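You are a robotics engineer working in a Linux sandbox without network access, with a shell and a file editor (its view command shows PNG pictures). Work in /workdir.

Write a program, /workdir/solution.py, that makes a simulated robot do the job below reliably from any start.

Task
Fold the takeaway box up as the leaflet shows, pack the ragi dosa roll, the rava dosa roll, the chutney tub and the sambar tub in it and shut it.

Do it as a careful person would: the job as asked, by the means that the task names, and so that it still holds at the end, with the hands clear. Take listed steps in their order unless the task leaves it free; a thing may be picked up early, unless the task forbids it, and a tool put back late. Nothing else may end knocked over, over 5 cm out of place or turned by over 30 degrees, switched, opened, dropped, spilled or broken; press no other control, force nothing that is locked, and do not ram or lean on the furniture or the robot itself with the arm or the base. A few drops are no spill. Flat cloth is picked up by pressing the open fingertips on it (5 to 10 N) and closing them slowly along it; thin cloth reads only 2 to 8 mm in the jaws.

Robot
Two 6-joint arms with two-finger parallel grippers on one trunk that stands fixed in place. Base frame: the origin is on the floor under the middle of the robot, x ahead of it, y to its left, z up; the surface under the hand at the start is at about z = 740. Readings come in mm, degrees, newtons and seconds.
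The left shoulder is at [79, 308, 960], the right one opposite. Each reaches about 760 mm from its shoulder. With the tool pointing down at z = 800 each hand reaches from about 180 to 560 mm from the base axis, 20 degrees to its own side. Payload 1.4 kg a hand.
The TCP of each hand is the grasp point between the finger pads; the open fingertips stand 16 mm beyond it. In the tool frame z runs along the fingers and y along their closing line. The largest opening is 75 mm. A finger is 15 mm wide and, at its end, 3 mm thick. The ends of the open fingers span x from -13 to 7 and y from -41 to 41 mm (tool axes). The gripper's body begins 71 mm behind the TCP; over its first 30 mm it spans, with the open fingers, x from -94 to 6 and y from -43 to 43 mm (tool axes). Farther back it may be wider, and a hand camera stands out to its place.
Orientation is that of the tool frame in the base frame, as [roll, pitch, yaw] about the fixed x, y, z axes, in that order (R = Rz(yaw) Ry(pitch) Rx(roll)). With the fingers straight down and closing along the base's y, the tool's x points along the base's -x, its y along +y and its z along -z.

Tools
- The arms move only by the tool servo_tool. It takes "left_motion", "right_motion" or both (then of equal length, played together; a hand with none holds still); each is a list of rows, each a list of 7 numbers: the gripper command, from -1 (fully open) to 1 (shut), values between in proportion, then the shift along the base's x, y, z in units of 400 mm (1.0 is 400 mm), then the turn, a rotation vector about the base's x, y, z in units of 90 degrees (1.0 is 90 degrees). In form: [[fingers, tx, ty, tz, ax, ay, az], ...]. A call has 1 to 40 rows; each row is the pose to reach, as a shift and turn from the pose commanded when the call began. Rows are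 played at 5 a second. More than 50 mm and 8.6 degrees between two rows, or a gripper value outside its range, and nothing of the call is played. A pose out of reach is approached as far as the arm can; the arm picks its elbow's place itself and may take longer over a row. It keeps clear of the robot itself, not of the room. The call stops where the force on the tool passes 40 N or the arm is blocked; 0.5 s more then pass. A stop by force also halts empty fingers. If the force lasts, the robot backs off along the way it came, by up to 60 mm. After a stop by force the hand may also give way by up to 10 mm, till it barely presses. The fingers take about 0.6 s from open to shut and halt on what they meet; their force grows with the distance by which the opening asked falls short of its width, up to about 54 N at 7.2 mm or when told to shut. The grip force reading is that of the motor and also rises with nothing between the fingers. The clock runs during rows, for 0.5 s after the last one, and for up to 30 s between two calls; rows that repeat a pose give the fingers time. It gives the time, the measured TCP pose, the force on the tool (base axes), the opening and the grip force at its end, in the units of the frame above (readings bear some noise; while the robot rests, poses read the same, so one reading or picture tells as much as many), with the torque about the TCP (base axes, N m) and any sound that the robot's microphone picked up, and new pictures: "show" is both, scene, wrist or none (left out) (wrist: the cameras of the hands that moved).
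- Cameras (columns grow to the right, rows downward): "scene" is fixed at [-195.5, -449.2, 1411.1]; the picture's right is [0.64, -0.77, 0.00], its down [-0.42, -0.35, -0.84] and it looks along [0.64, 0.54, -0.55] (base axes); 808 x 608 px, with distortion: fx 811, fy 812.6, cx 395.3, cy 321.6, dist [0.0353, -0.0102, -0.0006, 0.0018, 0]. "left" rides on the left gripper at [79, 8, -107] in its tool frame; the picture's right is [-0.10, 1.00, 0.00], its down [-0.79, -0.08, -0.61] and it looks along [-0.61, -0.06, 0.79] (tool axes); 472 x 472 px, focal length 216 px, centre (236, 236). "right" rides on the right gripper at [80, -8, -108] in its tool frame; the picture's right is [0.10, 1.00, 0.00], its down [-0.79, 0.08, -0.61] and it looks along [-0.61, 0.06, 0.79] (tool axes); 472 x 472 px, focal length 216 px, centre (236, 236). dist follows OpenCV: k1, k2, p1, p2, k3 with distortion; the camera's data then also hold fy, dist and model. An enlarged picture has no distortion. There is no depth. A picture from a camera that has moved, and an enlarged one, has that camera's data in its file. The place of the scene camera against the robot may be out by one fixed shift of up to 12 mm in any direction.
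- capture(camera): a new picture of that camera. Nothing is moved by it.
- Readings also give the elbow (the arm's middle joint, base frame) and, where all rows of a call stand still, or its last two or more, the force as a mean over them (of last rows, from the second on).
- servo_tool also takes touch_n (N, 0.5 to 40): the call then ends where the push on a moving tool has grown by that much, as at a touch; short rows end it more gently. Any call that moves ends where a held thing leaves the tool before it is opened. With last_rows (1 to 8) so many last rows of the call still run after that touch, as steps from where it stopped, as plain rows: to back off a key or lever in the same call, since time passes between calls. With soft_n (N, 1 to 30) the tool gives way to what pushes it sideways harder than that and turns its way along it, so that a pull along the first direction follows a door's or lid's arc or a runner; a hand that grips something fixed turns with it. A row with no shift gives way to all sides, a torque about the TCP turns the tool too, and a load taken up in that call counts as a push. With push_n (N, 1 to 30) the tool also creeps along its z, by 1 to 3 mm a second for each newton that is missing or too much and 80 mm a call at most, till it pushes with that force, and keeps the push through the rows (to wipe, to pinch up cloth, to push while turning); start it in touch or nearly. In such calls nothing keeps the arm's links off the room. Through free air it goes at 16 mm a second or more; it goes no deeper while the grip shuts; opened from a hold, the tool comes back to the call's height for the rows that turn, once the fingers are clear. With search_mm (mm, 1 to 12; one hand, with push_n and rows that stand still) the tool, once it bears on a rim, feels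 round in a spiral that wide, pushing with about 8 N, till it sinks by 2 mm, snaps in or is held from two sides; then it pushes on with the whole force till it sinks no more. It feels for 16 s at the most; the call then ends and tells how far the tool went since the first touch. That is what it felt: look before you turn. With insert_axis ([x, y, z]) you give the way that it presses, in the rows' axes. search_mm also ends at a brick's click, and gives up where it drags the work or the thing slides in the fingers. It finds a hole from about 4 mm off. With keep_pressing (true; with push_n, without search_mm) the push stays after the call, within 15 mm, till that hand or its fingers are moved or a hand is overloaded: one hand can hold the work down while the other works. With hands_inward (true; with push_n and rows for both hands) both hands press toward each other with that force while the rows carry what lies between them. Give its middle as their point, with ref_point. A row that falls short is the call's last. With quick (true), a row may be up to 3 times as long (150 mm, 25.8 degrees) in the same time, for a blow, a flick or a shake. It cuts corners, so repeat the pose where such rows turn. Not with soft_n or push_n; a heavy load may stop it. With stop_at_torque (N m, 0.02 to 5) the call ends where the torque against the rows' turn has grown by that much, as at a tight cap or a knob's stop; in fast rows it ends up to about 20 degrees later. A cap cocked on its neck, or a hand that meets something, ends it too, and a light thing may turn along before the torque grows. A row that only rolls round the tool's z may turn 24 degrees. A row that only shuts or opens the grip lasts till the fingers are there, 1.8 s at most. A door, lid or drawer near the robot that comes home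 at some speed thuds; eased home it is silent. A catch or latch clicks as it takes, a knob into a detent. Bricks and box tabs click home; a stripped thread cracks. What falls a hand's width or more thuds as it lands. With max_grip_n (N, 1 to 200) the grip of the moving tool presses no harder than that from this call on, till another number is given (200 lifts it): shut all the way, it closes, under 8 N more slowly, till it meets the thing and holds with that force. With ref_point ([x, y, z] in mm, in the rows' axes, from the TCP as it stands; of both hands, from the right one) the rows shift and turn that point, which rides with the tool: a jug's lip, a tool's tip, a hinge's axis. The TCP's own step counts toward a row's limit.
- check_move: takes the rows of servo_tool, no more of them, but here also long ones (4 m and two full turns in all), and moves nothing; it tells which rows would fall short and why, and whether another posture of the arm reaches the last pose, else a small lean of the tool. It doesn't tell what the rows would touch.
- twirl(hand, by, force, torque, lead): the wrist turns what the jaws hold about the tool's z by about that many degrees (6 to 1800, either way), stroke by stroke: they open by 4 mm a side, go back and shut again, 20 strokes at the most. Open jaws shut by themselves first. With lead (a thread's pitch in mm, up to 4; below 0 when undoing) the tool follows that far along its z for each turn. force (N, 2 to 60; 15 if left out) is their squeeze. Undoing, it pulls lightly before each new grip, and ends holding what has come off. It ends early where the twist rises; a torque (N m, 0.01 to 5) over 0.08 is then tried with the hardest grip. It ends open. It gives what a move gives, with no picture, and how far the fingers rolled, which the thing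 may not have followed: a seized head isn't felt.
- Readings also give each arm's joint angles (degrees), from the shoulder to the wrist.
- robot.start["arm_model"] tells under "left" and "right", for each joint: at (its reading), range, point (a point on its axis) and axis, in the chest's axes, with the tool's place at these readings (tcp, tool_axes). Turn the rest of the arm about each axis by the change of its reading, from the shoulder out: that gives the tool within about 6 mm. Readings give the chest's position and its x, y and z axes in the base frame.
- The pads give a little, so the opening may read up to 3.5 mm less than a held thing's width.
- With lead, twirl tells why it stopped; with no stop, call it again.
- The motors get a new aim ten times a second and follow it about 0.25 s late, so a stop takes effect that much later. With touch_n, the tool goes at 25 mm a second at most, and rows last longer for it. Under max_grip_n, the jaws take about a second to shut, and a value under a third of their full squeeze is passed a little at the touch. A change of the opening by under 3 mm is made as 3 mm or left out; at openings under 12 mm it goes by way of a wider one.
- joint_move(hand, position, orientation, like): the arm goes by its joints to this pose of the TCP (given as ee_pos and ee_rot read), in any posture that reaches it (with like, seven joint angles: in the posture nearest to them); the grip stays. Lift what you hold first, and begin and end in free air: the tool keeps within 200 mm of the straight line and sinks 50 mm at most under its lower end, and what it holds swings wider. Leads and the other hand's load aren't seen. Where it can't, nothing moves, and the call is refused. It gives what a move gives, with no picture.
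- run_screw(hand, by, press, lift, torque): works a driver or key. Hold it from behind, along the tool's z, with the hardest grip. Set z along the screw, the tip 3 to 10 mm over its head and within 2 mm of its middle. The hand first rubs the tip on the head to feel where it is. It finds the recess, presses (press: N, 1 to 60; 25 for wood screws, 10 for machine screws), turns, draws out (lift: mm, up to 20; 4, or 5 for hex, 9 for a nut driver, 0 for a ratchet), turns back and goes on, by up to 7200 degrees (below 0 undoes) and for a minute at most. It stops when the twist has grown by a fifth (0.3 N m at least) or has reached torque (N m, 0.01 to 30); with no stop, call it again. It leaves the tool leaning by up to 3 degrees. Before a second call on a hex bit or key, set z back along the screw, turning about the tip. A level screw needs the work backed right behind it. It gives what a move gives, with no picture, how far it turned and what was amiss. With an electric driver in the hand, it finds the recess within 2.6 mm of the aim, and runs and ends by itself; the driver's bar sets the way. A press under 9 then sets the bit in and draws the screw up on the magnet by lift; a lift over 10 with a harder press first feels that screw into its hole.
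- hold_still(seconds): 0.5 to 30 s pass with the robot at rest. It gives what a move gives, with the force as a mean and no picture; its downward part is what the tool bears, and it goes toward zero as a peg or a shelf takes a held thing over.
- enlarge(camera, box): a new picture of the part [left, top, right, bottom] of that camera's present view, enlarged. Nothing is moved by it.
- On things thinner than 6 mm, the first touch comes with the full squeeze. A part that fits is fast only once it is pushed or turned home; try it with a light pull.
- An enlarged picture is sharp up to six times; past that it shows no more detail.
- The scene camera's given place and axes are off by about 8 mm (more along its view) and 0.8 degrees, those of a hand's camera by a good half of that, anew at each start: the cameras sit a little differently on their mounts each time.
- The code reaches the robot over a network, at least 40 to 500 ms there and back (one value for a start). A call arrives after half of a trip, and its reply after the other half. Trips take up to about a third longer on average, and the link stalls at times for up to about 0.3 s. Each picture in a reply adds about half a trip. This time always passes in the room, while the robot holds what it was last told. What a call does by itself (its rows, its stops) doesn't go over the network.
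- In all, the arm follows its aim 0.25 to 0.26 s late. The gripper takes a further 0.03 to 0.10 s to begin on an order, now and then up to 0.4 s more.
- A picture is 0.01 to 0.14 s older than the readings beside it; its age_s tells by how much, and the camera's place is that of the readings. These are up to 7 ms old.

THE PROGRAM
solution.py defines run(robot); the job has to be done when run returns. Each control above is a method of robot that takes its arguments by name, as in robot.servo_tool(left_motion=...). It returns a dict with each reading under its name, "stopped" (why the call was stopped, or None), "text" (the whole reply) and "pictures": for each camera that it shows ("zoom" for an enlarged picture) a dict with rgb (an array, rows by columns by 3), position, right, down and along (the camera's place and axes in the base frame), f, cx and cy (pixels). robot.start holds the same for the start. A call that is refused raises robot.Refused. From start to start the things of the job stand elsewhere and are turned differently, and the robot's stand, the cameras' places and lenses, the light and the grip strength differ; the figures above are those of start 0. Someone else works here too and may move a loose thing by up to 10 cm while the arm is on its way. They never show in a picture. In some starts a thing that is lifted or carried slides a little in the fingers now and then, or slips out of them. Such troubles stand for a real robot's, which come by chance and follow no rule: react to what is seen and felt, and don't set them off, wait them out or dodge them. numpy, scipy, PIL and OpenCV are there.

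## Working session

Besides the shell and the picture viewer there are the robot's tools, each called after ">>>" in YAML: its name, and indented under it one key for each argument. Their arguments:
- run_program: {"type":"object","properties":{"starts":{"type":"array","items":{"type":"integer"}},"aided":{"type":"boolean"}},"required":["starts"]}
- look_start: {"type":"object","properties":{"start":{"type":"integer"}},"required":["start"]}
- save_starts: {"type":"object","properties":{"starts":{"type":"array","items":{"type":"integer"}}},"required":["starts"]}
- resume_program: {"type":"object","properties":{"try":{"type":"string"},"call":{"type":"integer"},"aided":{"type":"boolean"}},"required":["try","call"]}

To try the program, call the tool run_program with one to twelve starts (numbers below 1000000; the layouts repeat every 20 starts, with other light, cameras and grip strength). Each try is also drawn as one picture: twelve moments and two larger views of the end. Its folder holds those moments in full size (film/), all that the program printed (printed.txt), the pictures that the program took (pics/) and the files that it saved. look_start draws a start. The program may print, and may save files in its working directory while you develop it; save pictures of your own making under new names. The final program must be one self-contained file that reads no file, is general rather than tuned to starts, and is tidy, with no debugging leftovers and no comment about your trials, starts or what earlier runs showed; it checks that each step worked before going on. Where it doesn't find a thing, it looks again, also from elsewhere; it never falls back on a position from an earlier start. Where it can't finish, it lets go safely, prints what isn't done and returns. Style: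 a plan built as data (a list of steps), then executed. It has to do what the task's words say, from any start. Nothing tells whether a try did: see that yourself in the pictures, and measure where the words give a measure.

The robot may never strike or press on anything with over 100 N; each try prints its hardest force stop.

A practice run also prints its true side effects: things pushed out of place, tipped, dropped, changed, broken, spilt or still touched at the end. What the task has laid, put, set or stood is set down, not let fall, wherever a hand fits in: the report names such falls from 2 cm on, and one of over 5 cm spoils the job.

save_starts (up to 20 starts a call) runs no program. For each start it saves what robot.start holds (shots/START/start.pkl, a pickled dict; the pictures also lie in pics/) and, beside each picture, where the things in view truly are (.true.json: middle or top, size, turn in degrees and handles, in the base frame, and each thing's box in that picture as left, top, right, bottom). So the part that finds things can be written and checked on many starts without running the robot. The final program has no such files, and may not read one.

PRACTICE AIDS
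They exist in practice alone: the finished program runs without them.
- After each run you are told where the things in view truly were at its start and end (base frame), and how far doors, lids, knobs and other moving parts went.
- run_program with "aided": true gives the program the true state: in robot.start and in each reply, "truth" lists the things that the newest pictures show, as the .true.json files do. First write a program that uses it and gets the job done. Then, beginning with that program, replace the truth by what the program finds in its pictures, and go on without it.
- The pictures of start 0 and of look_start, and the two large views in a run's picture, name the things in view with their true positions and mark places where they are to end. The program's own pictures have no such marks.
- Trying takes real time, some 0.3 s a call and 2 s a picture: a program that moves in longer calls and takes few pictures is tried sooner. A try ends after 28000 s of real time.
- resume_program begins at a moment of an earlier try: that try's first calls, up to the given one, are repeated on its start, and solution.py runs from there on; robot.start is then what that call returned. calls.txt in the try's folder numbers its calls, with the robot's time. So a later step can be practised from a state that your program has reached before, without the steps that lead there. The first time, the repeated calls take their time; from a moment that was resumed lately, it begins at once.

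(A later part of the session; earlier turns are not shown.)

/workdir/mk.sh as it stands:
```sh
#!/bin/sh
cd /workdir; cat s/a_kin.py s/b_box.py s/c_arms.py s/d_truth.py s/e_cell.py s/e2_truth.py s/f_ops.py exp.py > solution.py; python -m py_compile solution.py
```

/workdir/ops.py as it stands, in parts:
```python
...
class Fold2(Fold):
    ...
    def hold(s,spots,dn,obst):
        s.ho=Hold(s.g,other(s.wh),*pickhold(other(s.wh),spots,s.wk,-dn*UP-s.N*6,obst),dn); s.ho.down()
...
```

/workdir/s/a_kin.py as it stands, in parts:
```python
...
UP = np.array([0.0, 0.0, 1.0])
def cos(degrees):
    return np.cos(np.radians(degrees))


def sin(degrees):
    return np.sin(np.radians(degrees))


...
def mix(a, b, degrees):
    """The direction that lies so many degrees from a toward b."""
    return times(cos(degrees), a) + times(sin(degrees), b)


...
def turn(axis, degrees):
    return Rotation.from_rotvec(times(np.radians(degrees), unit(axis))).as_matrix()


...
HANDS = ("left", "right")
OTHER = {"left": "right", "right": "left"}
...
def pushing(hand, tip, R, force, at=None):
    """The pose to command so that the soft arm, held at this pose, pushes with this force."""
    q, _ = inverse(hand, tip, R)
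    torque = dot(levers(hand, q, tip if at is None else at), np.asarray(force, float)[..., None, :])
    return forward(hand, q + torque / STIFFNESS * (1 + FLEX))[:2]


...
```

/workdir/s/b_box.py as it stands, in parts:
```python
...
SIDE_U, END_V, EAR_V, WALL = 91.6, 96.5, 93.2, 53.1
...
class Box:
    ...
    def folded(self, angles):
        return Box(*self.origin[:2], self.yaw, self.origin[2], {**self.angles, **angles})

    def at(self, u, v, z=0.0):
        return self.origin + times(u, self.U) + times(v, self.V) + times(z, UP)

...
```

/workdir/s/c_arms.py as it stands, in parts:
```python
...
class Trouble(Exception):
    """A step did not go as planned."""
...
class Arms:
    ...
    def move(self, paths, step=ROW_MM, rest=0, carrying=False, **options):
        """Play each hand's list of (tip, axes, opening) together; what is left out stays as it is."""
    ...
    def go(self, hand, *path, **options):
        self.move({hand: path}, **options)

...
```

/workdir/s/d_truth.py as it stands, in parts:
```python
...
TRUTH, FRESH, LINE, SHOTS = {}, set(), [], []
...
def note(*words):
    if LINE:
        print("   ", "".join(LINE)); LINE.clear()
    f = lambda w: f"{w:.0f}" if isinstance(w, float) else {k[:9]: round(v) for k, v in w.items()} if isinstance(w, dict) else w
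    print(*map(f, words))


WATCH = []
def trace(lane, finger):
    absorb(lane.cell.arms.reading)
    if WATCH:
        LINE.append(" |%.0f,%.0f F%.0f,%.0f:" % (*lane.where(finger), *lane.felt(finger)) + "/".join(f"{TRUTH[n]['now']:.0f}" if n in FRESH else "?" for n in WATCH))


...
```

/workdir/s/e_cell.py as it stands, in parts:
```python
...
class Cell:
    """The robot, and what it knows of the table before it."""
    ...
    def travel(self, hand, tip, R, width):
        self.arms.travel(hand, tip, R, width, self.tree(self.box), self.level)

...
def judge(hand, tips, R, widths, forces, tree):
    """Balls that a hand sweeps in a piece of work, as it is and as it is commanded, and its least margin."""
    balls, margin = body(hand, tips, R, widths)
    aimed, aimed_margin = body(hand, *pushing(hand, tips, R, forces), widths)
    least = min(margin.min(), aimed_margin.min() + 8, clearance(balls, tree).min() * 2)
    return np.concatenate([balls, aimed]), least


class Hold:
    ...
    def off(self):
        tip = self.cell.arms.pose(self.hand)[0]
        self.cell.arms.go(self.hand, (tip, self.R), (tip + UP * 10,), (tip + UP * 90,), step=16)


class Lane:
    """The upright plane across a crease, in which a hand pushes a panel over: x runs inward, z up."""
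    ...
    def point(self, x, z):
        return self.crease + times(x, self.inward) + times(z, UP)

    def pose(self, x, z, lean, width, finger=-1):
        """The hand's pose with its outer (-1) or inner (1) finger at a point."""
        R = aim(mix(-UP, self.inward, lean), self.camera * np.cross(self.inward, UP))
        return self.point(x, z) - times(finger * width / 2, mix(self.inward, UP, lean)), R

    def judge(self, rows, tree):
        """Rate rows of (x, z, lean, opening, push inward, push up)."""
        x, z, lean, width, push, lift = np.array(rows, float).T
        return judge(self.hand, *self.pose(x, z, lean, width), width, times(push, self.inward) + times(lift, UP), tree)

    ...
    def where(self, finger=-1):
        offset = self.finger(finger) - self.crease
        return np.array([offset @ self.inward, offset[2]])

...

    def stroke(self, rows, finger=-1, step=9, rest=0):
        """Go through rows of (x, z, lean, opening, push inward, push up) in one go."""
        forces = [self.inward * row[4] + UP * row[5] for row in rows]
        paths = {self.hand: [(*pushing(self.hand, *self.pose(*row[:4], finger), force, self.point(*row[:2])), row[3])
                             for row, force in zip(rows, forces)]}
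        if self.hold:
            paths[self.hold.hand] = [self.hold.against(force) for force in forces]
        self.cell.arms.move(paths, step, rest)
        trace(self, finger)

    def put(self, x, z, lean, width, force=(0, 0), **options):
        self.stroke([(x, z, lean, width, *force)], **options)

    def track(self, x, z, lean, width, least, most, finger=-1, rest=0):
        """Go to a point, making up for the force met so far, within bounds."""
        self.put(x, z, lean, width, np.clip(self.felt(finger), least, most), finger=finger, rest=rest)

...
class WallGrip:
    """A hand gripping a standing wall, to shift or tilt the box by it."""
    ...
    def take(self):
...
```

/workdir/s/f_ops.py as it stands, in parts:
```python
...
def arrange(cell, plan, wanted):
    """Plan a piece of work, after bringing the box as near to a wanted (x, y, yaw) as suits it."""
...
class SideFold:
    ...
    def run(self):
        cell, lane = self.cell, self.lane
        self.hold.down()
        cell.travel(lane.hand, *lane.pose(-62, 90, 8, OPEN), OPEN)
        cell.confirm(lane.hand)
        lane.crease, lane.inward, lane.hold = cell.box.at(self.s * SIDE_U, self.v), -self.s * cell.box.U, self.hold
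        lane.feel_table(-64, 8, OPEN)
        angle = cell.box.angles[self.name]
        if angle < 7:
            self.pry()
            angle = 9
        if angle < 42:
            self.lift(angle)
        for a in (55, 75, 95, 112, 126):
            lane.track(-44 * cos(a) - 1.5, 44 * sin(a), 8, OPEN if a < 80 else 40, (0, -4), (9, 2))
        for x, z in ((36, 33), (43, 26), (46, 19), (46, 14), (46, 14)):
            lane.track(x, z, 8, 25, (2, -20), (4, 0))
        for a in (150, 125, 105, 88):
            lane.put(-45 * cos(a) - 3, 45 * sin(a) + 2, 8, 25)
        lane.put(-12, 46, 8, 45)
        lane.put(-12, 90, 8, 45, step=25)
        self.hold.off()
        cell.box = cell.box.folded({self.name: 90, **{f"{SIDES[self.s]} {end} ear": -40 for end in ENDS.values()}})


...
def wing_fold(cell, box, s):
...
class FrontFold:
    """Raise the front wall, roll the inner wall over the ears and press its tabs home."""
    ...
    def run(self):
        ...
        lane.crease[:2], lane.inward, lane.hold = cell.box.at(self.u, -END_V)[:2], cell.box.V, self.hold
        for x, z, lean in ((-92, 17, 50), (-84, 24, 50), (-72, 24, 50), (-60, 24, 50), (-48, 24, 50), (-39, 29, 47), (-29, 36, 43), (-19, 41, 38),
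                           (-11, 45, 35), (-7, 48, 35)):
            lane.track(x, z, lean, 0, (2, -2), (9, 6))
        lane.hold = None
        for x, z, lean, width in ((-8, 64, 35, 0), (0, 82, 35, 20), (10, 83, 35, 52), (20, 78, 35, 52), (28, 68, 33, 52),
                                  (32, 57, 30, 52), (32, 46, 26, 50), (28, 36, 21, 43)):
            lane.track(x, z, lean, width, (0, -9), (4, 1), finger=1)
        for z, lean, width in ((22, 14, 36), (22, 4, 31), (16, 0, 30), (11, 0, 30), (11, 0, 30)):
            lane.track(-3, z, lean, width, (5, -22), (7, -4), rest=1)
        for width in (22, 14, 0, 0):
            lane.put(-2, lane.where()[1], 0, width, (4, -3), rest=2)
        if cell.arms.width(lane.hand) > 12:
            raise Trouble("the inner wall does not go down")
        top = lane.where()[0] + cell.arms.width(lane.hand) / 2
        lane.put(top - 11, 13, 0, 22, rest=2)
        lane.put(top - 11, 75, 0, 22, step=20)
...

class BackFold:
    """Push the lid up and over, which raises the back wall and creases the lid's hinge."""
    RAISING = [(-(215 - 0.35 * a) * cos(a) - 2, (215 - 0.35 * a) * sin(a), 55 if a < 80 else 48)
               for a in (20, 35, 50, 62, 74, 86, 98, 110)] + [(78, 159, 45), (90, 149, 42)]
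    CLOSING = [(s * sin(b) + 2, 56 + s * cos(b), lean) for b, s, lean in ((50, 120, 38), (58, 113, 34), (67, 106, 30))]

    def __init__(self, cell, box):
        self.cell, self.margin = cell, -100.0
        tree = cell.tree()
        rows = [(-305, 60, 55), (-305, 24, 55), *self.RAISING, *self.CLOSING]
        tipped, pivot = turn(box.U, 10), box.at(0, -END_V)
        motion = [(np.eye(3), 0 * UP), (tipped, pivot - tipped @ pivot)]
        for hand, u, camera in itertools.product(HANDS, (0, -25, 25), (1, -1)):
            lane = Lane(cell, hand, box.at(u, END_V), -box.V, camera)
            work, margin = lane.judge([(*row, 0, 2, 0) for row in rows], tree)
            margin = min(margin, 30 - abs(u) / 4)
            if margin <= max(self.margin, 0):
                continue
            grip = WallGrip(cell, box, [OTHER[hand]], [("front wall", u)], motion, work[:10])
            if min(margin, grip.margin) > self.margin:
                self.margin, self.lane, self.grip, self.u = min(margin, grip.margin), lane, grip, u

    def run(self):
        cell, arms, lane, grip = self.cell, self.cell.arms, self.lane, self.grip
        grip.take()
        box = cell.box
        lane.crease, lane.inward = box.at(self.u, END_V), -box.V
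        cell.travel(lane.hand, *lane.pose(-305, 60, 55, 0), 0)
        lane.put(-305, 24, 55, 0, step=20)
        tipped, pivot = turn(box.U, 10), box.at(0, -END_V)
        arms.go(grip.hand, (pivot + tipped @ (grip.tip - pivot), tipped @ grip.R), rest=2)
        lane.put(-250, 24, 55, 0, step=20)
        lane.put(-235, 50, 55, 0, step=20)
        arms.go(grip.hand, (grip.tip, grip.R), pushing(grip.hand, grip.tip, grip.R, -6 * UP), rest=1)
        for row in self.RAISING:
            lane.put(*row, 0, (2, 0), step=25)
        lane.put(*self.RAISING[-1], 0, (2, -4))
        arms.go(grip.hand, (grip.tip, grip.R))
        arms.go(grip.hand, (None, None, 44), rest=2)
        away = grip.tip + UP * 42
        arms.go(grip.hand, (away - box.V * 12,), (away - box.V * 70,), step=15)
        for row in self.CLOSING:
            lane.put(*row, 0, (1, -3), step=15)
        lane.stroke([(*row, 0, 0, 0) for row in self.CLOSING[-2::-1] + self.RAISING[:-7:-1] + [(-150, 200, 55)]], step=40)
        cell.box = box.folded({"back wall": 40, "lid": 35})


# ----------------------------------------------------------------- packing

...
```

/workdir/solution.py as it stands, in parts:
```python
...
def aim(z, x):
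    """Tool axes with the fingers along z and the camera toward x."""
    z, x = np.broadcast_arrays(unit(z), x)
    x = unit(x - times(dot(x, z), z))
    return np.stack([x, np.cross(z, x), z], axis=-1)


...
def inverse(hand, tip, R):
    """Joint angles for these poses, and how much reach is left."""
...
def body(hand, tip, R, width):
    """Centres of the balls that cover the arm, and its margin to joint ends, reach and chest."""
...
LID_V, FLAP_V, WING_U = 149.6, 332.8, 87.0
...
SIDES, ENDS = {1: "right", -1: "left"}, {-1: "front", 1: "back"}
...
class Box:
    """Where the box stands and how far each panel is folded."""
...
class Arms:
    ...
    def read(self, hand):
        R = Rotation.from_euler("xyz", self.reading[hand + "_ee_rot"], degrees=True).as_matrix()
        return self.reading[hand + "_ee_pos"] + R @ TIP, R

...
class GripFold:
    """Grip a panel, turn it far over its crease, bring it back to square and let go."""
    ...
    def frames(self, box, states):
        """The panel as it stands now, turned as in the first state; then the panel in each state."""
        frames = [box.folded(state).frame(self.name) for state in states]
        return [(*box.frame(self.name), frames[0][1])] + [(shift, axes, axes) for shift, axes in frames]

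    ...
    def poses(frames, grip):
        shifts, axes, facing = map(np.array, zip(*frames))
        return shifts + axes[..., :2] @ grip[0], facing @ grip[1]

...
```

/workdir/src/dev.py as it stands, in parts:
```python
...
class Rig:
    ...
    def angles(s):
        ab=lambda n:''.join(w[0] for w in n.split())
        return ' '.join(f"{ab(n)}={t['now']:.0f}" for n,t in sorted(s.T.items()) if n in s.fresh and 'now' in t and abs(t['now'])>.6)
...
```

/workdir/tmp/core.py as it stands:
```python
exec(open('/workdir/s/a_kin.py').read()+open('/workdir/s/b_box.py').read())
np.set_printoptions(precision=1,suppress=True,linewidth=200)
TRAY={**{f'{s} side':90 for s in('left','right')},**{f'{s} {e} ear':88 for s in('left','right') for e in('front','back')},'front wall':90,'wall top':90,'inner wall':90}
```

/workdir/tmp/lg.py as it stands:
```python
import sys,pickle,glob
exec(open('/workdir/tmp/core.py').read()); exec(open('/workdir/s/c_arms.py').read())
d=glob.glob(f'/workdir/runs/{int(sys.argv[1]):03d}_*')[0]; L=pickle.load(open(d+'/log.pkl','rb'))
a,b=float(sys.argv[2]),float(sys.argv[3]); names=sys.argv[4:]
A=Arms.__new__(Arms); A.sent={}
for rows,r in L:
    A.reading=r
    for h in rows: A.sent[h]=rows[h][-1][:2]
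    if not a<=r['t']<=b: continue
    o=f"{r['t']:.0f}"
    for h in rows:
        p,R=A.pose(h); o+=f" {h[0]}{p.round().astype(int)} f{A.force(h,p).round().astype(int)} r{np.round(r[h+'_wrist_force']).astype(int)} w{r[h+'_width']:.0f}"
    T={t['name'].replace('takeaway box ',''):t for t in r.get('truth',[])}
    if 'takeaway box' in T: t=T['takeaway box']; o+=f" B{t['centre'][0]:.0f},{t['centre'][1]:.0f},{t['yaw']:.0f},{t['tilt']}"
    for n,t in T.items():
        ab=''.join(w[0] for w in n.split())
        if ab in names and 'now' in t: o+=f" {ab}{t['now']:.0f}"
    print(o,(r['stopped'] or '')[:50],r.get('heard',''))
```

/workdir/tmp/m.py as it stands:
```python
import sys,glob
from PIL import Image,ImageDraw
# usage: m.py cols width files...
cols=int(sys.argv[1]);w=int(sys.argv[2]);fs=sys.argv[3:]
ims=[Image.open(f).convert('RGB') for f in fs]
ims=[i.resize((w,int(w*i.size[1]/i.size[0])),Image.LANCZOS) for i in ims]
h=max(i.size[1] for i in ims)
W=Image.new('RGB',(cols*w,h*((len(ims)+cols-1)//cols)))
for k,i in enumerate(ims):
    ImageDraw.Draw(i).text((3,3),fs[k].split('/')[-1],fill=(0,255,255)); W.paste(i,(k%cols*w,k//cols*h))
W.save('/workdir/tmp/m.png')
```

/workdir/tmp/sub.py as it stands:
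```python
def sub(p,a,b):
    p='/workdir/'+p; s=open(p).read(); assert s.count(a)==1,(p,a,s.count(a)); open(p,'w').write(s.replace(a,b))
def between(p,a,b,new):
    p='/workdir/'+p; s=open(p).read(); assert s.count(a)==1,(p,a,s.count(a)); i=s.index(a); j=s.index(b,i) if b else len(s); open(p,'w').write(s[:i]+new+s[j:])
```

```bash
cd /workdir && python - <<'E'
import sys; sys.path.insert(0,'tmp')
from sub import *
between('s/f_ops.py',"        for z, lean, width in ((22, 14, 36),","        self.hold.off()\n        cell.box = cell.box.folded({\"front wall\": 90",'''        for z, lean, width in ((22, 14, 36), (22, 4, 31), (17, 0, 30), (13, 0, 30), (13, 0, 30)):
            lane.track(-3, z, lean, width, (5, -22), (7, -4), rest=1)
        for width in (22, 14, 0, 0):
            lane.put(-2, max(lane.where()[1], 13), 0, width, (4, -3), rest=2)
        if cell.arms.width(lane.hand) > 12:
            raise Trouble("the inner wall does not go down")
        x, z = lane.where() + [cell.arms.width(lane.hand) / 2, 0]
        for squeeze in (40, 24, 16, 10):
            lane.put(x, max(lane.where()[1] - 2, 3), 0, 0, (0, -22), rest=2, max_grip_n=squeeze)
            note(squeeze, cell.arms.sounds, cell.arms.width(lane.hand))
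        lane.put(x - 11, 13, 0, 22, rest=2, max_grip_n=200)
        lane.put(x - 11, 75, 0, 22, step=20)
        lane.put(x, 75, 0, 0, rest=2)
        lane.put(x, 55, 0, 0)
        for push in (5, 12, 20):
            lane.put(x, max(lane.where()[1], 48), 0, 0, (0, -push), rest=2)
        lane.put(x, 62, 0, 0)
        lane.put(x, 100, 0, 0, step=25)
        note("sounds", cell.arms.sounds)
''')
sub('s/e_cell.py',"def stroke(self, rows, finger=-1, step=9, rest=0):","def stroke(self, rows, finger=-1, step=9, rest=0, **options):")
sub('s/e_cell.py',"self.cell.arms.move(paths, step, rest)","self.cell.arms.move(paths, step, rest, **options)")
between('s/f_ops.py',"class BackFold:","# ----------------------------------------------------------------- packing",'''class BackFold:
    """Tilt the tray, set a finger under the lid near its hinge and lower the tray; then push the lid on over."""
    TILT, REACH = 40, 112
    RAISING = [(40, 36, 72), (32, 42, 70), (22, 48, 68), (11, 54, 66), (0, 60, 62), (0, 72, 58), (0, 84, 55), (0, 95, 52)]
    CLOSING = [(25, 120, 50), (37, 120, 45), (48, 116, 40), (58, 110, 35), (68, 104, 30)]

    def __init__(self, cell, box):
        self.cell, self.margin = cell, -100.0
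        tree = cell.tree()
        rows = [(-260, 100, 72), *(self.raising(*state) for state in self.RAISING), *map(self.closing, self.CLOSING)]
        motion = [self.tilted(box, angle) for angle in (0, self.TILT / 2, self.TILT)]
        for hand, u, camera in itertools.product(HANDS, (0, -25, 25), (1, -1)):
            lane = Lane(cell, hand, box.at(u, END_V), -box.V, camera)
            work, margin = lane.judge([(*row, 0, 3, 0) for row in rows], tree)
            margin = min(margin, 30 - abs(u) / 4)
            if margin <= max(self.margin, 0):
                continue
            grip = WallGrip(cell, box, [OTHER[hand]], [("front wall", u)], motion, work[:len(self.RAISING) + 3])
            if min(margin, grip.margin) > self.margin:
                self.margin, self.lane, self.grip, self.u = min(margin, grip.margin), lane, grip, u

    @staticmethod
    def tilted(box, angle):
        spin, pivot = turn(box.U, angle), box.at(0, -END_V)
        return spin, pivot - spin @ pivot

    def raising(self, tilt, rise, lean):
        return (2 * END_V * (1 - cos(tilt)) - self.REACH * cos(rise) - 4, 2 * END_V * sin(tilt) + self.REACH * sin(rise), lean)

    @staticmethod
    def closing(state):
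        angle, along, lean = state
        return along * sin(angle) - 2, 56 + along * cos(angle), lean

    def run(self):
        cell, arms, lane, grip = self.cell, self.cell.arms, self.lane, self.grip
        grip.take()
        box = cell.box
        lane.crease, lane.inward = box.at(self.u, END_V), -box.V
        cell.travel(lane.hand, *lane.pose(-340, 110, 72, 0), 0)

        def holder(tilt, push=0 * UP, at=None):
            spin, shift = self.tilted(box, tilt)
            return pushing(grip.hand, spin @ grip.tip + shift, spin @ grip.R, push, at)

        def push(x, z, lean, tilt, rise, newtons):
            force = newtons * mix(UP, lane.inward, rise)
            arms.move({lane.hand: [pushing(lane.hand, *lane.pose(x, z, lean, 0), force)],
                       grip.hand: [holder(tilt, -force, lane.point(x, z))]}, step=20)
            trace(lane, -1); note(cell.angles(), TRUTH["takeaway box"]["tilt"])

        arms.go(grip.hand, *(holder(tilt) for tilt in np.linspace(0, self.TILT, 9)), step=20)
        lane.put(-200, 120, 72, 0, step=30)
        for i, (tilt, rise, lean) in enumerate(self.RAISING):
            push(*self.raising(tilt, rise, lean), tilt, rise, min(2 * i, 4))
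        for state in self.CLOSING[:2]:
            push(*self.closing(state), 0, 90 + state[0], 3)
        arms.go(grip.hand, (grip.tip, grip.R))
        arms.go(grip.hand, (None, None, 44), rest=2)
        away = grip.tip + UP * 42
        arms.go(grip.hand, (away - box.V * 12,), (away - box.V * 70,), step=15)
        for state in self.CLOSING[2:]:
            lane.put(*self.closing(state), 0, (1, -3), step=15)
        back = [*map(self.closing, self.CLOSING[-2::-1]), (-20, 175, 50), (-90, 175, 50), (-150, 190, 50)]
        lane.stroke([(*row, 0, 0, 0) for row in back], step=40)
        cell.box = box.folded({"back wall": 40, "lid": 35})


''')
E
cat > exp.py <<'E'
@guarded
def run(robot):
    cell=Cell(robot); cell.survey()
    WATCH[:]=["front wall","wall top","inner wall"]
    arrange(cell,lambda b:FrontFold(cell,b),(390,40,180)).run(); cell.survey()
    if abs(cell.box.angles["inner wall"]-90)>6: return
    WATCH[:]=["back wall","lid"]
    arrange(cell,lambda b:BackFold(cell,b),(390,100,180)).run(); cell.survey()
    if cell.box.angles["back wall"]<25: return
    for s in (1,-1):
        arrange(cell,lambda b:wing_fold(cell,b,s),(380,0,270)).run(); cell.survey()
E
./mk.sh && ANG=EARS timeout 500 python tmp/fake.py 5 2>&1 | cut -c1-150 | grep -v "^ *[0-9]*$" | head -30
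```

```text
t=11 [407.  28.] 161 rs=90 rfe=88 rbe=88 ls=90 lfe=88 lbe=88
arrange FrontFold [407.  28. 161.] 26 [390.  40. 180.]
t=35 [390.  40.] 180 rs=90 rfe=88 rbe=88 ls=90 lfe=88 lbe=88
arrange FrontFold [390.  40. 180.] 30 None
40 [] 2
24 [] 2
16 [] 2
10 [] 2
sounds []
t=130 [390.  40.] 180 fw=90 wt=90 iw=90 rs=90 rfe=90 rbe=88 ls=90 lfe=90 lbe=88
arrange BackFold [390.  40. 180.] 23 [390. 120. 180.]
t=155 [390. 120.] 180 fw=90 wt=90 iw=90 rs=90 rfe=90 rbe=88 ls=90 lfe=90 lbe=88
arrange BackFold [390. 120. 180.] 27 None
   LOW MARGIN right -20 [ 365.  -316.5  850. ]
   LOW MARGIN right -8 [ 365.  -176.5  860. ]
t=206 [390. 120.] 180 fw=90 wt=90 iw=90 bw=40 l=35 rs=90 rfe=90 rbe=88 ls=90 lfe=90 lbe=88
arrange GripFold [390. 120. 180.] 18 [380.   0. 260.]
t=231 [380.   0.] 260 fw=90 wt=90 iw=90 bw=40 l=35 rs=90 rfe=90 rbe=88 ls=90 lfe=90 lbe=88
arrange GripFold [380.   0. 260.] 22 None
right lid wing right {'back wall': 56, 'lid': 36, 'right lid': 0} {'back wall': 65, 'lid': 40, 'right lid': 144} 18 
  top 2 
t=278 [380.   0.] 260 fw=90 wt=90 iw=90 bw=40 l=35 rs=90 rlw=82 rfe=90 rbe=88 ls=90 lfe=90 lbe=88
arrange GripFold [380.   0. 260.] 18 [360. -40. 280.]
t=299 [360. -40.] 280 fw=90 wt=90 iw=90 bw=40 l=35 rs=90 rlw=82 rfe=90 rbe=88 ls=90 lfe=90 lbe=88
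arrange GripFold [360. -40. 280.] 22 None
left lid wing left {'back wall': 56, 'lid': 36, 'left lid ': 14} {'back wall': 65, 'lid': 40, 'left lid ': 142} 18 
  top 2 
t=346 [360. -40.] 280 fw=90 wt=90 iw=90 bw=40 l=35 rs=90 rlw=82 rfe=90 rbe=88 ls=90 llw=81 lfe=90 lbe=88
end
5 calls 165 cpu 80
```

```bash
cd /workdir && cat > tmp/t1.py <<'E'
src=open('/workdir/solution.py').read(); exec(src)
box=Box(390,120,180,740)
for cam in (1,-1):
    lane=Lane(None,'right',box.at(0,END_V),-box.V,cam)
    for x,z,l in ((-340,110,55),(-340,110,62),(-340,110,72),(-260,100,62),(-200,120,66),(-200,120,72),(-50,190,72),(-50,190,66),(-60,97,62)):
        t,R=lane.pose(x,z,l,0); q,r=inverse('right',t,R); print(cam,x,z,l,np.degrees(q).round(),round(r),body('right',t,R,0)[1].round())
E
python tmp/t1.py
```

```text
1 -340 110 55 [-30.  36. 106.  73.  45. 135.] 158 -33.0
1 -340 110 62 [-32.  43. 102.  80.  49. 127.] 146 -18.0
1 -340 110 72 [-34.  52.  97.  91.  52. 115.] 129 -6.0
1 -260 100 62 [-19.  35. 117.  60.  57. 144.] 194 -52.0
1 -200 120 66 [ -9.  28. 124.  46.  65. 160.] 220 -83.0
1 -200 120 72 [-10.  34. 121.  53.  70. 151.] 211 -65.0
1 -50 190 72 [  19.   12.  138.  -15.   64. -131.] 273 -27.0
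1 -50 190 66 [  20.    9.  133.   -1.   59. -137.] 256 -39.0
1 -60 97 62 [  20.   25.  137.  -14.   56. -143.] 271 -49.0
-1 -340 110 55 [-24.  49.  81.  80.  48. -38.] 86 17.0
-1 -340 110 62 [-25.  55.  76.  87.  53. -45.] 75 1.0
-1 -340 110 72 [-27.  65.  68. 101.  58. -59.] 57 -27.0
-1 -260 100 62 [-15.  47.  92.  66.  59. -29.] 117 44.0
-1 -200 120 66 [ -7.  41. 100.  53.  65. -16.] 139 46.0
-1 -200 120 72 [ -8.  46.  97.  59.  71. -23.] 130 35.0
-1 -50 190 72 [ 15.  27. 114.   1.  67.  41.] 184 43.0
-1 -50 190 66 [ 16.  26. 109.  13.  61.  35.] 169 53.0
-1 -60 97 62 [ 15.  37. 113.   4.  58.  30.] 180 59.0
```

```bash
cd /workdir && python - <<'E'
import sys; sys.path.insert(0,'tmp')
from sub import *
sub('s/f_ops.py',"    RAISING = [(40, 36, 72),","    APPROACH = [(-335, 90, 50), (-265, 100, 60), (-190, 115, 68)]\n    RAISING = [(40, 36, 72),")
sub('s/f_ops.py',"rows = [(-260, 100, 72), *(","rows = [*self.APPROACH, *(")
sub('s/f_ops.py',"work[:len(self.RAISING) + 3])","work[:len(rows) - 3])")
sub('s/f_ops.py',"lane.pose(-340, 110, 72, 0)","lane.pose(*self.APPROACH[0], 0)")
sub('s/f_ops.py',"        lane.put(-200, 120, 72, 0, step=30)\n","        lane.stroke([(*row, 0, 0, 0) for row in self.APPROACH[1:]], step=30)\n")
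E
./mk.sh
```

```text
(no output)
```

>>> resume_program:
  try: "054_start5"
  call: 263
  aided: true

```text
start 5: the program ran to its end; ended at 703 s after 64 calls; force stops 1, the hardest at 40 N; side effects: dosa box is still touched; dosa box front is still touched; dosa box inner is still touched; picture: runs/057_start5/film.png
truly, at the start (base frame, mm): takeaway box middle [407.0, 28.0, 741.0], turned 161.0 degrees; ragi dosa roll middle [550.0, -489.0, 756.0], turned -71.0 degrees; takeaway box inside top [406.0, 26.0, 743.0], turned 161.0 degrees; rava dosa roll middle [568.0, -547.0, 756.0], turned -74.0 degrees; chutney tub middle [325.0, 354.0, 754.0], turned 168.0 degrees; sambar tub middle [636.0, 238.0, 754.0], turned 30.0 degrees; takeaway box lid middle [328.0, -200.0, 741.0], turned to 0.0 degrees (shut 90.0, open 0.0); takeaway box lid flap middle [290.0, -308.0, 741.0], turned to 0.0 degrees (shut 90.0, open 0.0); takeaway box left lid wing middle [428.0, -239.0, 741.0], turned to 0.0 degrees (shut 90.0, open 0.0); takeaway box right lid wing middle [224.0, -168.0, 741.0], turned to 0.0 degrees (shut 90.0, open 0.0); takeaway box back wall middle [366.0, -89.0, 741.0], turned to -0.0 degrees (shut 90.0, open 0.0); takeaway box left back ear middle [478.0, -127.0, 742.0], turned to 0.0 degrees (shut 90.0, open 0.0); takeaway box right back ear middle [255.0, -50.0, 742.0], turned to 0.0 degrees (shut 90.0, open 0.0); takeaway box right front ear middle [335.0, 182.0, 741.0], turned to 0.0 degrees (shut 90.0, open 0.0); takeaway box left side middle [518.0, -11.0, 741.0], turned to -0.0 degrees (shut 90.0, open 0.0); takeaway box right side middle [295.0, 66.0, 741.0], turned to -0.0 degrees (shut 90.0, open 0.0)
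truly, at the end (base frame, mm): takeaway box middle [385.0, 19.0, 741.0], turned -177.0 degrees; ragi dosa roll middle [550.0, -489.0, 756.0], turned -71.0 degrees; takeaway box inside top [385.0, 17.0, 743.0], turned -177.0 degrees; rava dosa roll middle [568.0, -547.0, 756.0], turned -74.0 degrees; chutney tub middle [325.0, 354.0, 754.0], turned 168.0 degrees; sambar tub middle [636.0, 238.0, 754.0], turned 30.0 degrees; takeaway box front wall middle [380.0, 115.0, 768.0], turned to 90.0 degrees (shut 90.0, open 0.0); takeaway box inner wall middle [380.0, 108.0, 769.0], turned to 99.4 degrees (shut 90.0, open 0.0); takeaway box wall top middle [380.0, 111.0, 795.0], turned to 81.0 degrees (shut 90.0, open 0.0); takeaway box left front ear middle [442.0, 115.0, 769.0], turned to 89.6 degrees (shut 90.0, open 0.0); takeaway box right front ear middle [317.0, 108.0, 769.0], turned to 89.6 degrees (shut 90.0, open 0.0); takeaway box right back ear middle [328.0, -78.0, 769.0], turned to 89.5 degrees (shut 90.0, open 0.0); takeaway box back wall middle [392.0, -105.0, 741.0], turned to 0.0 degrees (shut 90.0, open 0.0); takeaway box left back ear middle [453.0, -72.0, 769.0], turned to 87.5 degrees (shut 90.0, open 0.0); takeaway box right side middle [293.0, 13.0, 768.0], turned to 88.8 degrees (shut 90.0, open 0.0); takeaway box left side middle [477.0, 24.0, 768.0], turned to 88.8 degrees (shut 90.0, open 0.0)
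truly, parts that move: takeaway box lid turns from 90 (shut) to 0 (open) degrees: 0 at the start, -0.1 to 0 on the way, -0.1 at the end; takeaway box lid flap turns from 90 (shut) to 0 (open) degrees: 0 at the start, 0 to 0 on the way, 0 at the end; takeaway box left lid wing turns from 90 (shut) to 0 (open) degrees: 0 at the start, 0 to 0.1 on the way, 0.1 at the end; takeaway box right lid wing turns from 90 (shut) to 0 (open) degrees: 0 at the start, 0 to 0 on the way, 0 at the end; takeaway box back wall turns from 90 (shut) to 0 (open) degrees: -0 at the start, -1.6 to 1.7 on the way, 0 at the end; takeaway box left back ear turns from 90 (shut) to 0 (open) degrees: 0 at the start, 0 to 88.7 on the way, 87.5 at the end; takeaway box right back ear turns from 90 (shut) to 0 (open) degrees: 0 at the start, 0 to 90.6 on the way, 89.5 at the end; takeaway box right front ear turns from 90 (shut) to 0 (open) degrees: 0 at the start, 0 to 90.1 on the way, 89.6 at the end
t=610 [376.  24.] -180 rs=90 rfe=90 rbe=91 ls=89 lfe=88 lbe=89
arrange FrontFold [ 376.   24. -180.] 32 None
     |-137,21 F2,-2:0/-0/-0 |-137,6 F2,-1:0/-0/-0 |-136,3 F1,-1:0/-0/-0 |-136,-1 F2,-2:0/-0/-0 |-136,-1 F4,-5:0/-0/-0 |-135,7 F-1,0:0/-0/-0 |-100,5 F1,-0:0/-0/-0 |-96,13 F3,1:10/6/5 |-86,23 F5,0:13/10/9 |-75,25 F9,-3:6/26/16 |-58,25 F7,-1:19/22/13 |-49,24 F8,-2:26/20/11 |-37,30 F6,-1:40/13/8 |-28,36 F5,-1:52/10/6 |-20,40 F5,0:62/10/5 |-10,44 F3,2:75/10/5 |-7,48 F3,3:81/10/5 |-8,63 F2,2:81/10/5 |-1,81 F1,2:86/10/5 |11,85 F2,-1:90/14/7 |19,80 F5,-4:90/25/14 |29,70 F5,-6:90/52/16 |32,58 F4,-7:90/79/15 |36,49 F2,-7:90/94/15 |34,40 F-0,-8:89/98/30 |4,23 F3,-6:89/97/37 |4,20 F3,-2:89/97/52 |5,18 F3,-5:90/97/55 |14,12 F1,-2:89/97/58 |14,11 F0,-1:89/97/58 |15,12 F-0,-1:89/83/84 |12,12 F0,0:90/70/109 |9,12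 F-0,0:90/70/110 |9,12 F-0,0:90/70/110 |9,11 F-0,-23:90/73/107
40 [] 9
     |8,10 F-0,-23:90/80/100
24 ['click, click'] 9
TROUBLE stopped in row 3 (left hand): the force on the tool passed its limit at 40 N (the readings are from after the stop); the commanded pose is now the mea
end
```

```bash
cd /workdir && python - <<'E'
import sys; sys.path.insert(0,'tmp')
from sub import *
between('s/f_ops.py',"        for squeeze in (40, 24, 16, 10):","        lane.put(x - 11, 13, 0, 22, rest=2, max_grip_n=200)",'''        cell.arms.sounds.clear()
        for sunk, squeeze in enumerate((28, 20, 14, 10)):
            if "click" not in str(cell.arms.sounds):
                lane.put(x, z - sunk, 0, 0, (0, -19), rest=2, max_grip_n=squeeze)
        lane.put(x, z, 0, 0)
''')
sub('s/f_ops.py',"for push in (5, 12, 20):","for push in (5, 12, 18):")
E
./mk.sh
```

```text
(no output)
```

>>> resume_program:
  try: "054_start5"
  call: 263
  aided: true

```text
start 5: the program ran to its end; ended at 998 s after 189 calls; force stops 0; side effects: none; picture: runs/058_start5/film.png
truly, at the start (base frame, mm): takeaway box middle [407.0, 28.0, 741.0], turned 161.0 degrees; ragi dosa roll middle [550.0, -489.0, 756.0], turned -71.0 degrees; takeaway box inside top [406.0, 26.0, 743.0], turned 161.0 degrees; rava dosa roll middle [568.0, -547.0, 756.0], turned -74.0 degrees; chutney tub middle [325.0, 354.0, 754.0], turned 168.0 degrees; sambar tub middle [636.0, 238.0, 754.0], turned 30.0 degrees; takeaway box lid middle [328.0, -200.0, 741.0], turned to 0.0 degrees (shut 90.0, open 0.0); takeaway box lid flap middle [290.0, -308.0, 741.0], turned to 0.0 degrees (shut 90.0, open 0.0); takeaway box left lid wing middle [428.0, -239.0, 741.0], turned to 0.0 degrees (shut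 90.0, open 0.0); takeaway box right lid wing middle [224.0, -168.0, 741.0], turned to 0.0 degrees (shut 90.0, open 0.0); takeaway box back wall middle [366.0, -89.0, 741.0], turned to -0.0 degrees (shut 90.0, open 0.0); takeaway box left back ear middle [478.0, -127.0, 742.0], turned to 0.0 degrees (shut 90.0, open 0.0); takeaway box right back ear middle [255.0, -50.0, 742.0], turned to 0.0 degrees (shut 90.0, open 0.0); takeaway box right front ear middle [335.0, 182.0, 741.0], turned to 0.0 degrees (shut 90.0, open 0.0); takeaway box left side middle [518.0, -11.0, 741.0], turned to -0.0 degrees (shut 90.0, open 0.0); takeaway box right side middle [295.0, 66.0, 741.0], turned to -0.0 degrees (shut 90.0, open 0.0)
truly, at the end (base frame, mm): takeaway box middle [341.0, -16.0, 741.0], turned -77.0 degrees; ragi dosa roll middle [550.0, -489.0, 756.0], turned -71.0 degrees; takeaway box inside top [343.0, -15.0, 743.0], turned -77.0 degrees; rava dosa roll middle [568.0, -547.0, 756.0], turned -74.0 degrees; chutney tub middle [325.0, 354.0, 754.0], turned 168.0 degrees; sambar tub middle [636.0, 238.0, 754.0], turned 30.0 degrees; takeaway box right front ear middle [265.0, -98.0, 769.0], turned to 89.6 degrees (shut 90.0, open 0.0); takeaway box right side middle [363.0, -105.0, 768.0], turned to 88.9 degrees (shut 90.0, open 0.0); takeaway box left lid wing middle [467.0, 110.0, 873.0], turned to 72.2 degrees (shut 90.0, open 0.0); steel dosa platter middle [559.0, -518.0, 744.0], turned -73.0 degrees; takeaway box left side middle [320.0, 74.0, 768.0], turned to 89.0 degrees (shut 90.0, open 0.0); takeaway box left back ear middle [418.0, 67.0, 769.0], turned to 88.5 degrees (shut 90.0, open 0.0); takeaway box wall top middle [250.0, -37.0, 795.0], turned to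 86.4 degrees (shut 90.0, open 0.0); takeaway box front wall middle [247.0, -38.0, 768.0], turned to 89.5 degrees (shut 90.0, open 0.0); takeaway box inner wall middle [254.0, -36.0, 769.0], turned to 92.8 degrees (shut 90.0, open 0.0); takeaway box right lid wing middle [509.0, -70.0, 873.0], turned to 77.9 degrees (shut 90.0, open 0.0)
truly, parts that move: takeaway box lid turns from 90 (shut) to 0 (open) degrees: 0 at the start, -1.6 to 63.8 on the way, 27.2 at the end; takeaway box lid flap turns from 90 (shut) to 0 (open) degrees: 0 at the start, -24.1 to 0 on the way, -10.1 at the end; takeaway box left lid wing turns from 90 (shut) to 0 (open) degrees: 0 at the start, 0 to 130.9 on the way, 72.2 at the end; takeaway box right lid wing turns from 90 (shut) to 0 (open) degrees: 0 at the start, -0.7 to 141.3 on the way, 77.9 at the end; takeaway box back wall turns from 90 (shut) to 0 (open) degrees: -0 at the start, -3 to 90.5 on the way, 42 at the end; takeaway box left back ear turns from 90 (shut) to 0 (open) degrees: 0 at the start, 0 to 89.6 on the way, 88.5 at the end; takeaway box right back ear turns from 90 (shut) to 0 (open) degrees: 0 at the start, 0 to 90.6 on the way, 90.3 at the end; takeaway box right front ear turns from 90 (shut) to 0 (open) degrees: 0 at the start, 0 to 90.1 on the way, 89.6 at the end
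80/99 |-3,72 F-0,4:90/80/99 |9,74 F-0,2:90/80/99 |9,60 F0,-7:90/80/99 |9,60 F-0,-5:90/80/99 |9,59 F-0,-11:90/83/96 |9,60 F-0,-18:90/86/93 |8,60 F-0,2:90/87/93 |8,98 F-0,2:90/87/93
sounds ['click, click']
t=728 [380.  24.] -178 fw=90 wt=87 iw=93 rs=89 rfe=90 rbe=90 ls=89 lfe=90 lbe=88
arrange BackFold [ 380.   24. -178.] 26 [390. 100. 180.]
t=757 [391. 101.] 180 fw=90 wt=87 iw=93 rs=90 rfe=90 rbe=90 ls=89 lfe=90 lbe=88
arrange BackFold [391. 101. 180.] 31 None
     |-192,113 F3,-0:?/-2 |-51,190 F5,-0:-1/-0
fw=90 iw=94 lfe=90 rfe=90 rs=90 wt=87 39
     |-57,181 F2,0:7/5
bw=7 fw=90 iw=93 lfe=90 l=5 rfe=90 rs=90 wt=87 32
     |-63,163 F3,0:18/8
bw=18 fw=90 iw=93 lfe=90 l=8 rfe=90 rs=90 wt=88 23
     |-66,133 F5,0:35/8
bw=35 fw=90 iw=92 lfe=90 l=8 rfe=90 rs=90 wt=88 12
     |-59,102 F5,-0:52/8
bw=52 fw=90 iw=93 lfe=90 l=8 rbe=90 rfe=90 wt=88 1
     |-37,111 F3,-0:64/8
bw=64 fw=90 iw=93 lfe=90 l=8 rbe=90 rfe=90 wt=88 1
     |-14,113 F3,0:76/8
bw=76 fw=90 iw=93 lbe=89 lfe=90 l=8 rbe=90 rfe=90 wt=88 0
     |8,114 F3,-0:89/8
bw=89 fw=90 iw=93 lbe=90 lfe=90 l=8 rbe=90 rfe=90 wt=88 1
     |47,161 F2,0:?/23
fw=90 iw=93 lfe=90 l=23 rfe=90 rs=90 wt=87 1
     |68,149 F3,-1:90/36
bw=90 fw=90 iw=93 lfe=90 l=36 rfe=90 wt=87 1
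     |82,130 F1,-2:90/43 |91,112 F0,-2:90/54 |95,98 F2,-5:90/64 |-153,187 F2,-0:?/?
t=812 [388. 192.] -179 fw=90 wt=87 iw=93 bw=43 l=28 rs=90 rfe=90 rbe=90 ls=89 lfe=90 lbe=89
arrange GripFold [ 388.  192. -179.] 18 [380.   0. 260.]
t=849 [385.   4.] -101 fw=90 wt=87 iw=93 bw=43 l=27 rs=90 rfe=90 rbe=90 ls=90 lfe=90 lbe=89
arrange GripFold [ 385.    4. -101.] 21 None
right lid wing right {'back wall': 56, 'lid': 36, 'right lid': 0} {'back wall': 65, 'lid': 40, 'right lid': 144} 17 fw=90 iw=93 lbe=89 lfe=90 ls=89 l=40 rs=90 wt=87
  top 2 fw=90 iw=93 lbe=89 lfe=90 ls=89 l=40 lf=-16 rlw=141 rs=90 wt=87
t=905 [386.   4.] -100 fw=90 wt=87 iw=93 bw=41 l=27 lf=-4 rs=90 rlw=78 rfe=90 rbe=90 ls=89 lfe=90 lbe=89
arrange GripFold [ 386.    4. -100.] 14 [340.   0. 280.]
t=942 [342.  -6.] -79 fw=90 wt=86 iw=93 bw=40 l=26 lf=-4 rs=91 rlw=78 rfe=90 rbe=90 ls=89 lfe=90 lbe=89
arrange GripFold [342.  -6. -79.] 17 None
left lid wing left {'back wall': 56, 'lid': 36, 'left lid ': 0} {'back wall': 65, 'lid': 40, 'left lid ': 144} 13 bw=58 fw=90 iw=93 lfe=90 ls=89 l=33 rbe=90 rs=89 wt=86
  top 2 fw=90 iw=93 lfe=90 llw=131 ls=89 l=27 lf=-24 rbe=90 rs=89 wt=86
t=998 [341. -16.] -77 fw=90 wt=86 iw=93 bw=42 l=27 lf=-10 rs=89 rlw=78 rfe=90 rbe=90 ls=89 llw=72 lfe=90 lbe=89
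end
```

```bash
cd /workdir && python tmp/lg.py 58 783 803 bw l lf | cut -c1-150; python tmp/m.py 2 640 runs/058_start5/film/$(ls runs/058_start5/film | sort | sed -n 10p) runs/058_start5/film/$(ls runs/058_start5/film | sort | sed -n 12p); ls runs/058_start5/film
```

```text
784 r[391  12 854] f[0 3 0] r[ 0 -2  0] w0 l[392 192 767] f[ 0 -2  0] r[ 3  1 -1] w9 B393,101,-180,1 l8 bw89  
785 r[391  52 901] f[0 2 0] r[-2 -2 -2] w0 l[392 193 768] f[ 0 -2  0] r[-1  1  0] w9 B392,103,-180,1 l23 lf0  
787 r[391  73 889] f[ 0  3 -1] r[ 3 -1  0] w0 l[392 193 768] f[ 0 -2  1] r[-2  1 -2] w9 B392,103,-180,1 l36 lf0 bw90  
788 l[391 197 767] f[ 0 -1  0] r[-3  1  2] w9 B391,106,180,0 l35 lf0  
790 l[391 196 767] f[ 0 -1  0] r[-4  1  2] w44 B391,110,-180,0 l33 lf0  
792 l[391 267 807] f[ 0 -1  3] r[4 0 0] w44 B391,112,-180,0 l32 lf0 bw90  
793 r[391  86 870] f[ 0  1 -2] r[-5 -4  3] w0 B391,117,-180,0 l43 lf0 bw90  
795 r[391  95 852] f[ 0  0 -2] r[-5 -4  2] w0 B391,117,-180,0 l54 bw90 lf0  
796 r[391  99 838] f[ 0  2 -5] r[-4 -5  6] w0 B391,116,-180,0 l64 lf-6 bw90  
799 r[ 390 -149  927] f[0 2 0] r[-3  1 -2] w0 B388,192,-179,0 lf-1  
801 l[ 386  141 1023] f[0 0 0] r[ 7 -1  4] w75 B388,192,-179,0 lf-1 l28 bw43  
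00_594s.png
01_597s.png
02_629s.png
03_663s.png
04_698s.png
05_736s.png
06_776s.png
07_824s.png
08_868s.png
09_919s.png
10_969s.png
11_998s.png
```

View /workdir/tmp/m.png

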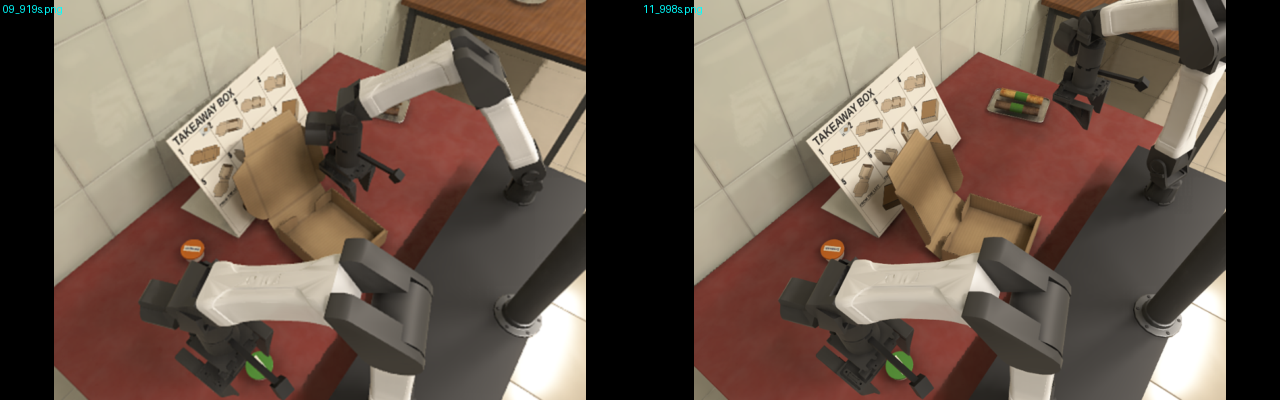

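```bash
cd /workdir
cat > tmp/study.py <<'E'
import sys,time
src=open('/workdir/solution.py').read(); exec(src)
class C(Cell):
    def __init__(s):
        s.level=740.; s.things={}; s.fixtures=np.array([[2000.,0,0]]); s.table_edge=0
TRAY={**{f'{s} side':90 for s in('left','right')},**{f'{s} {e} ear':90 for s in('left','right') for e in('front','back')},'front wall':90,'wall top':90,'inner wall':90}
def reach(box,name,goal,grips,schedules):
    best=(0,0,None)
    g=GripFold.__new__(GripFold); g.name=name
    for si,schedule in enumerate(schedules):
        angles=np.r_[np.arange(0,goal-4,8),goal]
        states=[{o:f+(l-f)*k for o,(f,l) in schedule.items()}|{name:a} for a,k in zip(angles,np.linspace(0,1,len(angles)))]
        fr=g.frames(box,states)
        for hand in HANDS:
            for gi,grip in enumerate(grips):
                tips,R=g.poses(fr,grip); m=body(hand,tips,R,3)[1]; r=body(hand,tips[0]-50*R[0,:,2],R[0],48)[1]
                m=np.minimum.accumulate(np.minimum(m,r+2)); c=np.sum(m>6)-1
                if c>0 and (angles[c-1],m[c])>best[:2]: best=(angles[c-1],m[c],f'{hand[0]}{gi}{si}')
    return best
if __name__=='__main__':
  b0=float(sys.argv[1])
  for what in ('wing1','wing-1','flap'):
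    print(what)
    for yaw in (150,180,210,240,270,300):
        row=f'{yaw}'
        for x in (320,370,420):
            for y in (-80,0,80):
                box=Box(x,y,yaw,740,{**TRAY,'back wall':43,'lid':b0})
                if what=='flap':
                    grips=[(np.array([u,FLAP_V+22]),aim(mix(np.array([0,-1.,0]),np.array([-np.sign(u),0,0.]),sl),np.array([c,0,0.]))) for c in (1,-1) for u,sl in ((1,0),(40,25),(-40,25))]
                    sch=[{'back wall':(a0,a1),'lid':(b0+d0,b0+d1)} for a0,d0 in ((30,-5),(43,0),(60,15),(72,25)) for a1,d1 in ((43,0),(30,-6),(15,-12))]
                    r=reach(box,'lid flap',136,grips,sch)
                else:
                    s=int(what[4:]); out,down=np.array([s,0.,0]),np.array([0,-1.,0])
                    grips=[(np.array([s*(WING_U+33),296.]),aim(mix(down,-out,sl),c*out)) for c,sl in ((1,18),(1,28),(-1,0),(-1,15))]
                    sch=[{'back wall':(a0,a1),'lid':(b0+d0,b0+d1)} for a0,d0 in ((43,0),(56,10),(70,14)) for a1,d1 in ((43,0),(62,12),(82,14))]
                    r=reach(box,f'{SIDES[s]} lid wing',160,grips,sch)
                row+=f' {r[0]:3.0f}/{r[1]:2.0f}{r[2] or "---":4s}'
            row+=' |'
        print(row)
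E
python tmp/study.py 17
```

```text
wing1
150   0/ 0---    0/ 0---    0/ 0---  |   0/ 0---    0/ 0---    0/ 0---  | 160/21r23  160/21r23  160/21r23  |
180 128/ 9r00  160/10l08  160/11r33  | 128/11r00  144/21l18  152/13l07  | 128/ 8r00  144/10l18  144/ 7l07  |
210 136/ 8r06  136/ 9r03  128/11r00  | 128/ 8r01  120/12r06  120/ 8r03  | 120/15r04  112/10r01  104/ 7r03  |
240 144/21r04  136/13r04  120/10r07  | 152/ 9r07  136/ 8r07  120/ 6r05  | 144/ 6r07  128/ 9r08  120/ 7r08  |
270 160/19r07  152/11r08  144/12r08  | 160/14r18  152/ 9r18    0/ 0---  |   0/ 0---    0/ 0---    0/ 0---  |
300   0/ 0---    0/ 0---    0/ 0---  |   0/ 0---    0/ 0---    0/ 0---  |   0/ 0---    0/ 0---    0/ 0---  |
wing-1
150 160/37r21  160/35r21  160/55r20  | 160/28r21  160/31r21  160/53r20  | 160/21r21  160/24r21  160/42r20  |
180 144/ 7r25  152/ 8r24  160/ 9r21  |   0/ 0---    0/ 0---  152/ 8r21  |   0/ 0---    0/ 0---    0/ 0---  |
210   0/ 0---    0/ 0---    0/ 0---  |   0/ 0---    0/ 0---    0/ 0---  |   0/ 0---    0/ 0---    0/ 0---  |
240   0/ 0---    0/ 0---    0/ 0---  |   0/ 0---    0/ 0---    0/ 0---  |   0/ 0---    0/ 0---    0/ 0---  |
270 144/12l08  152/11l08  160/19l07  |   0/ 0---  152/ 9l18  160/14l18  |   0/ 0---    0/ 0---    0/ 0---  |
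300 120/10l07  136/13l04  144/21l04  | 120/ 6l05  136/ 8l07  152/ 9l07  | 120/ 7l08  128/ 9l08  144/ 6l07  |
flap
150 112/ 9l110 112/ 9l110 120/10l010 | 112/15l19  112/13l19  112/18l16  | 128/12r02  112/24l19  112/32l16  |
180 136/ 6r08  136/10r05  136/ 7l010 | 120/ 9r17  120/ 6r14  120/11l110 | 136/43r15  136/40r12  136/44l111 |
210 136/30r18  136/47r18  136/49r18  | 136/59r111 136/59r18  136/55r18  | 136/72r111 136/54r111 136/46r18  |
240 136/56r111 136/71r111 136/76r111 | 136/72r111 136/76r111 136/47r111 | 136/51r111 136/35r110 136/ 8r110 |
270 136/64r111 136/40r111 136/64l511 | 136/31r410   0/ 0---  136/31l210 |   0/ 0---    0/ 0---    0/ 0---  |
300 136/76l511 136/71l511 136/56l511 | 136/47l511 136/76l511 136/72l511 | 136/ 8l510 136/35l510 136/51l511 |
```

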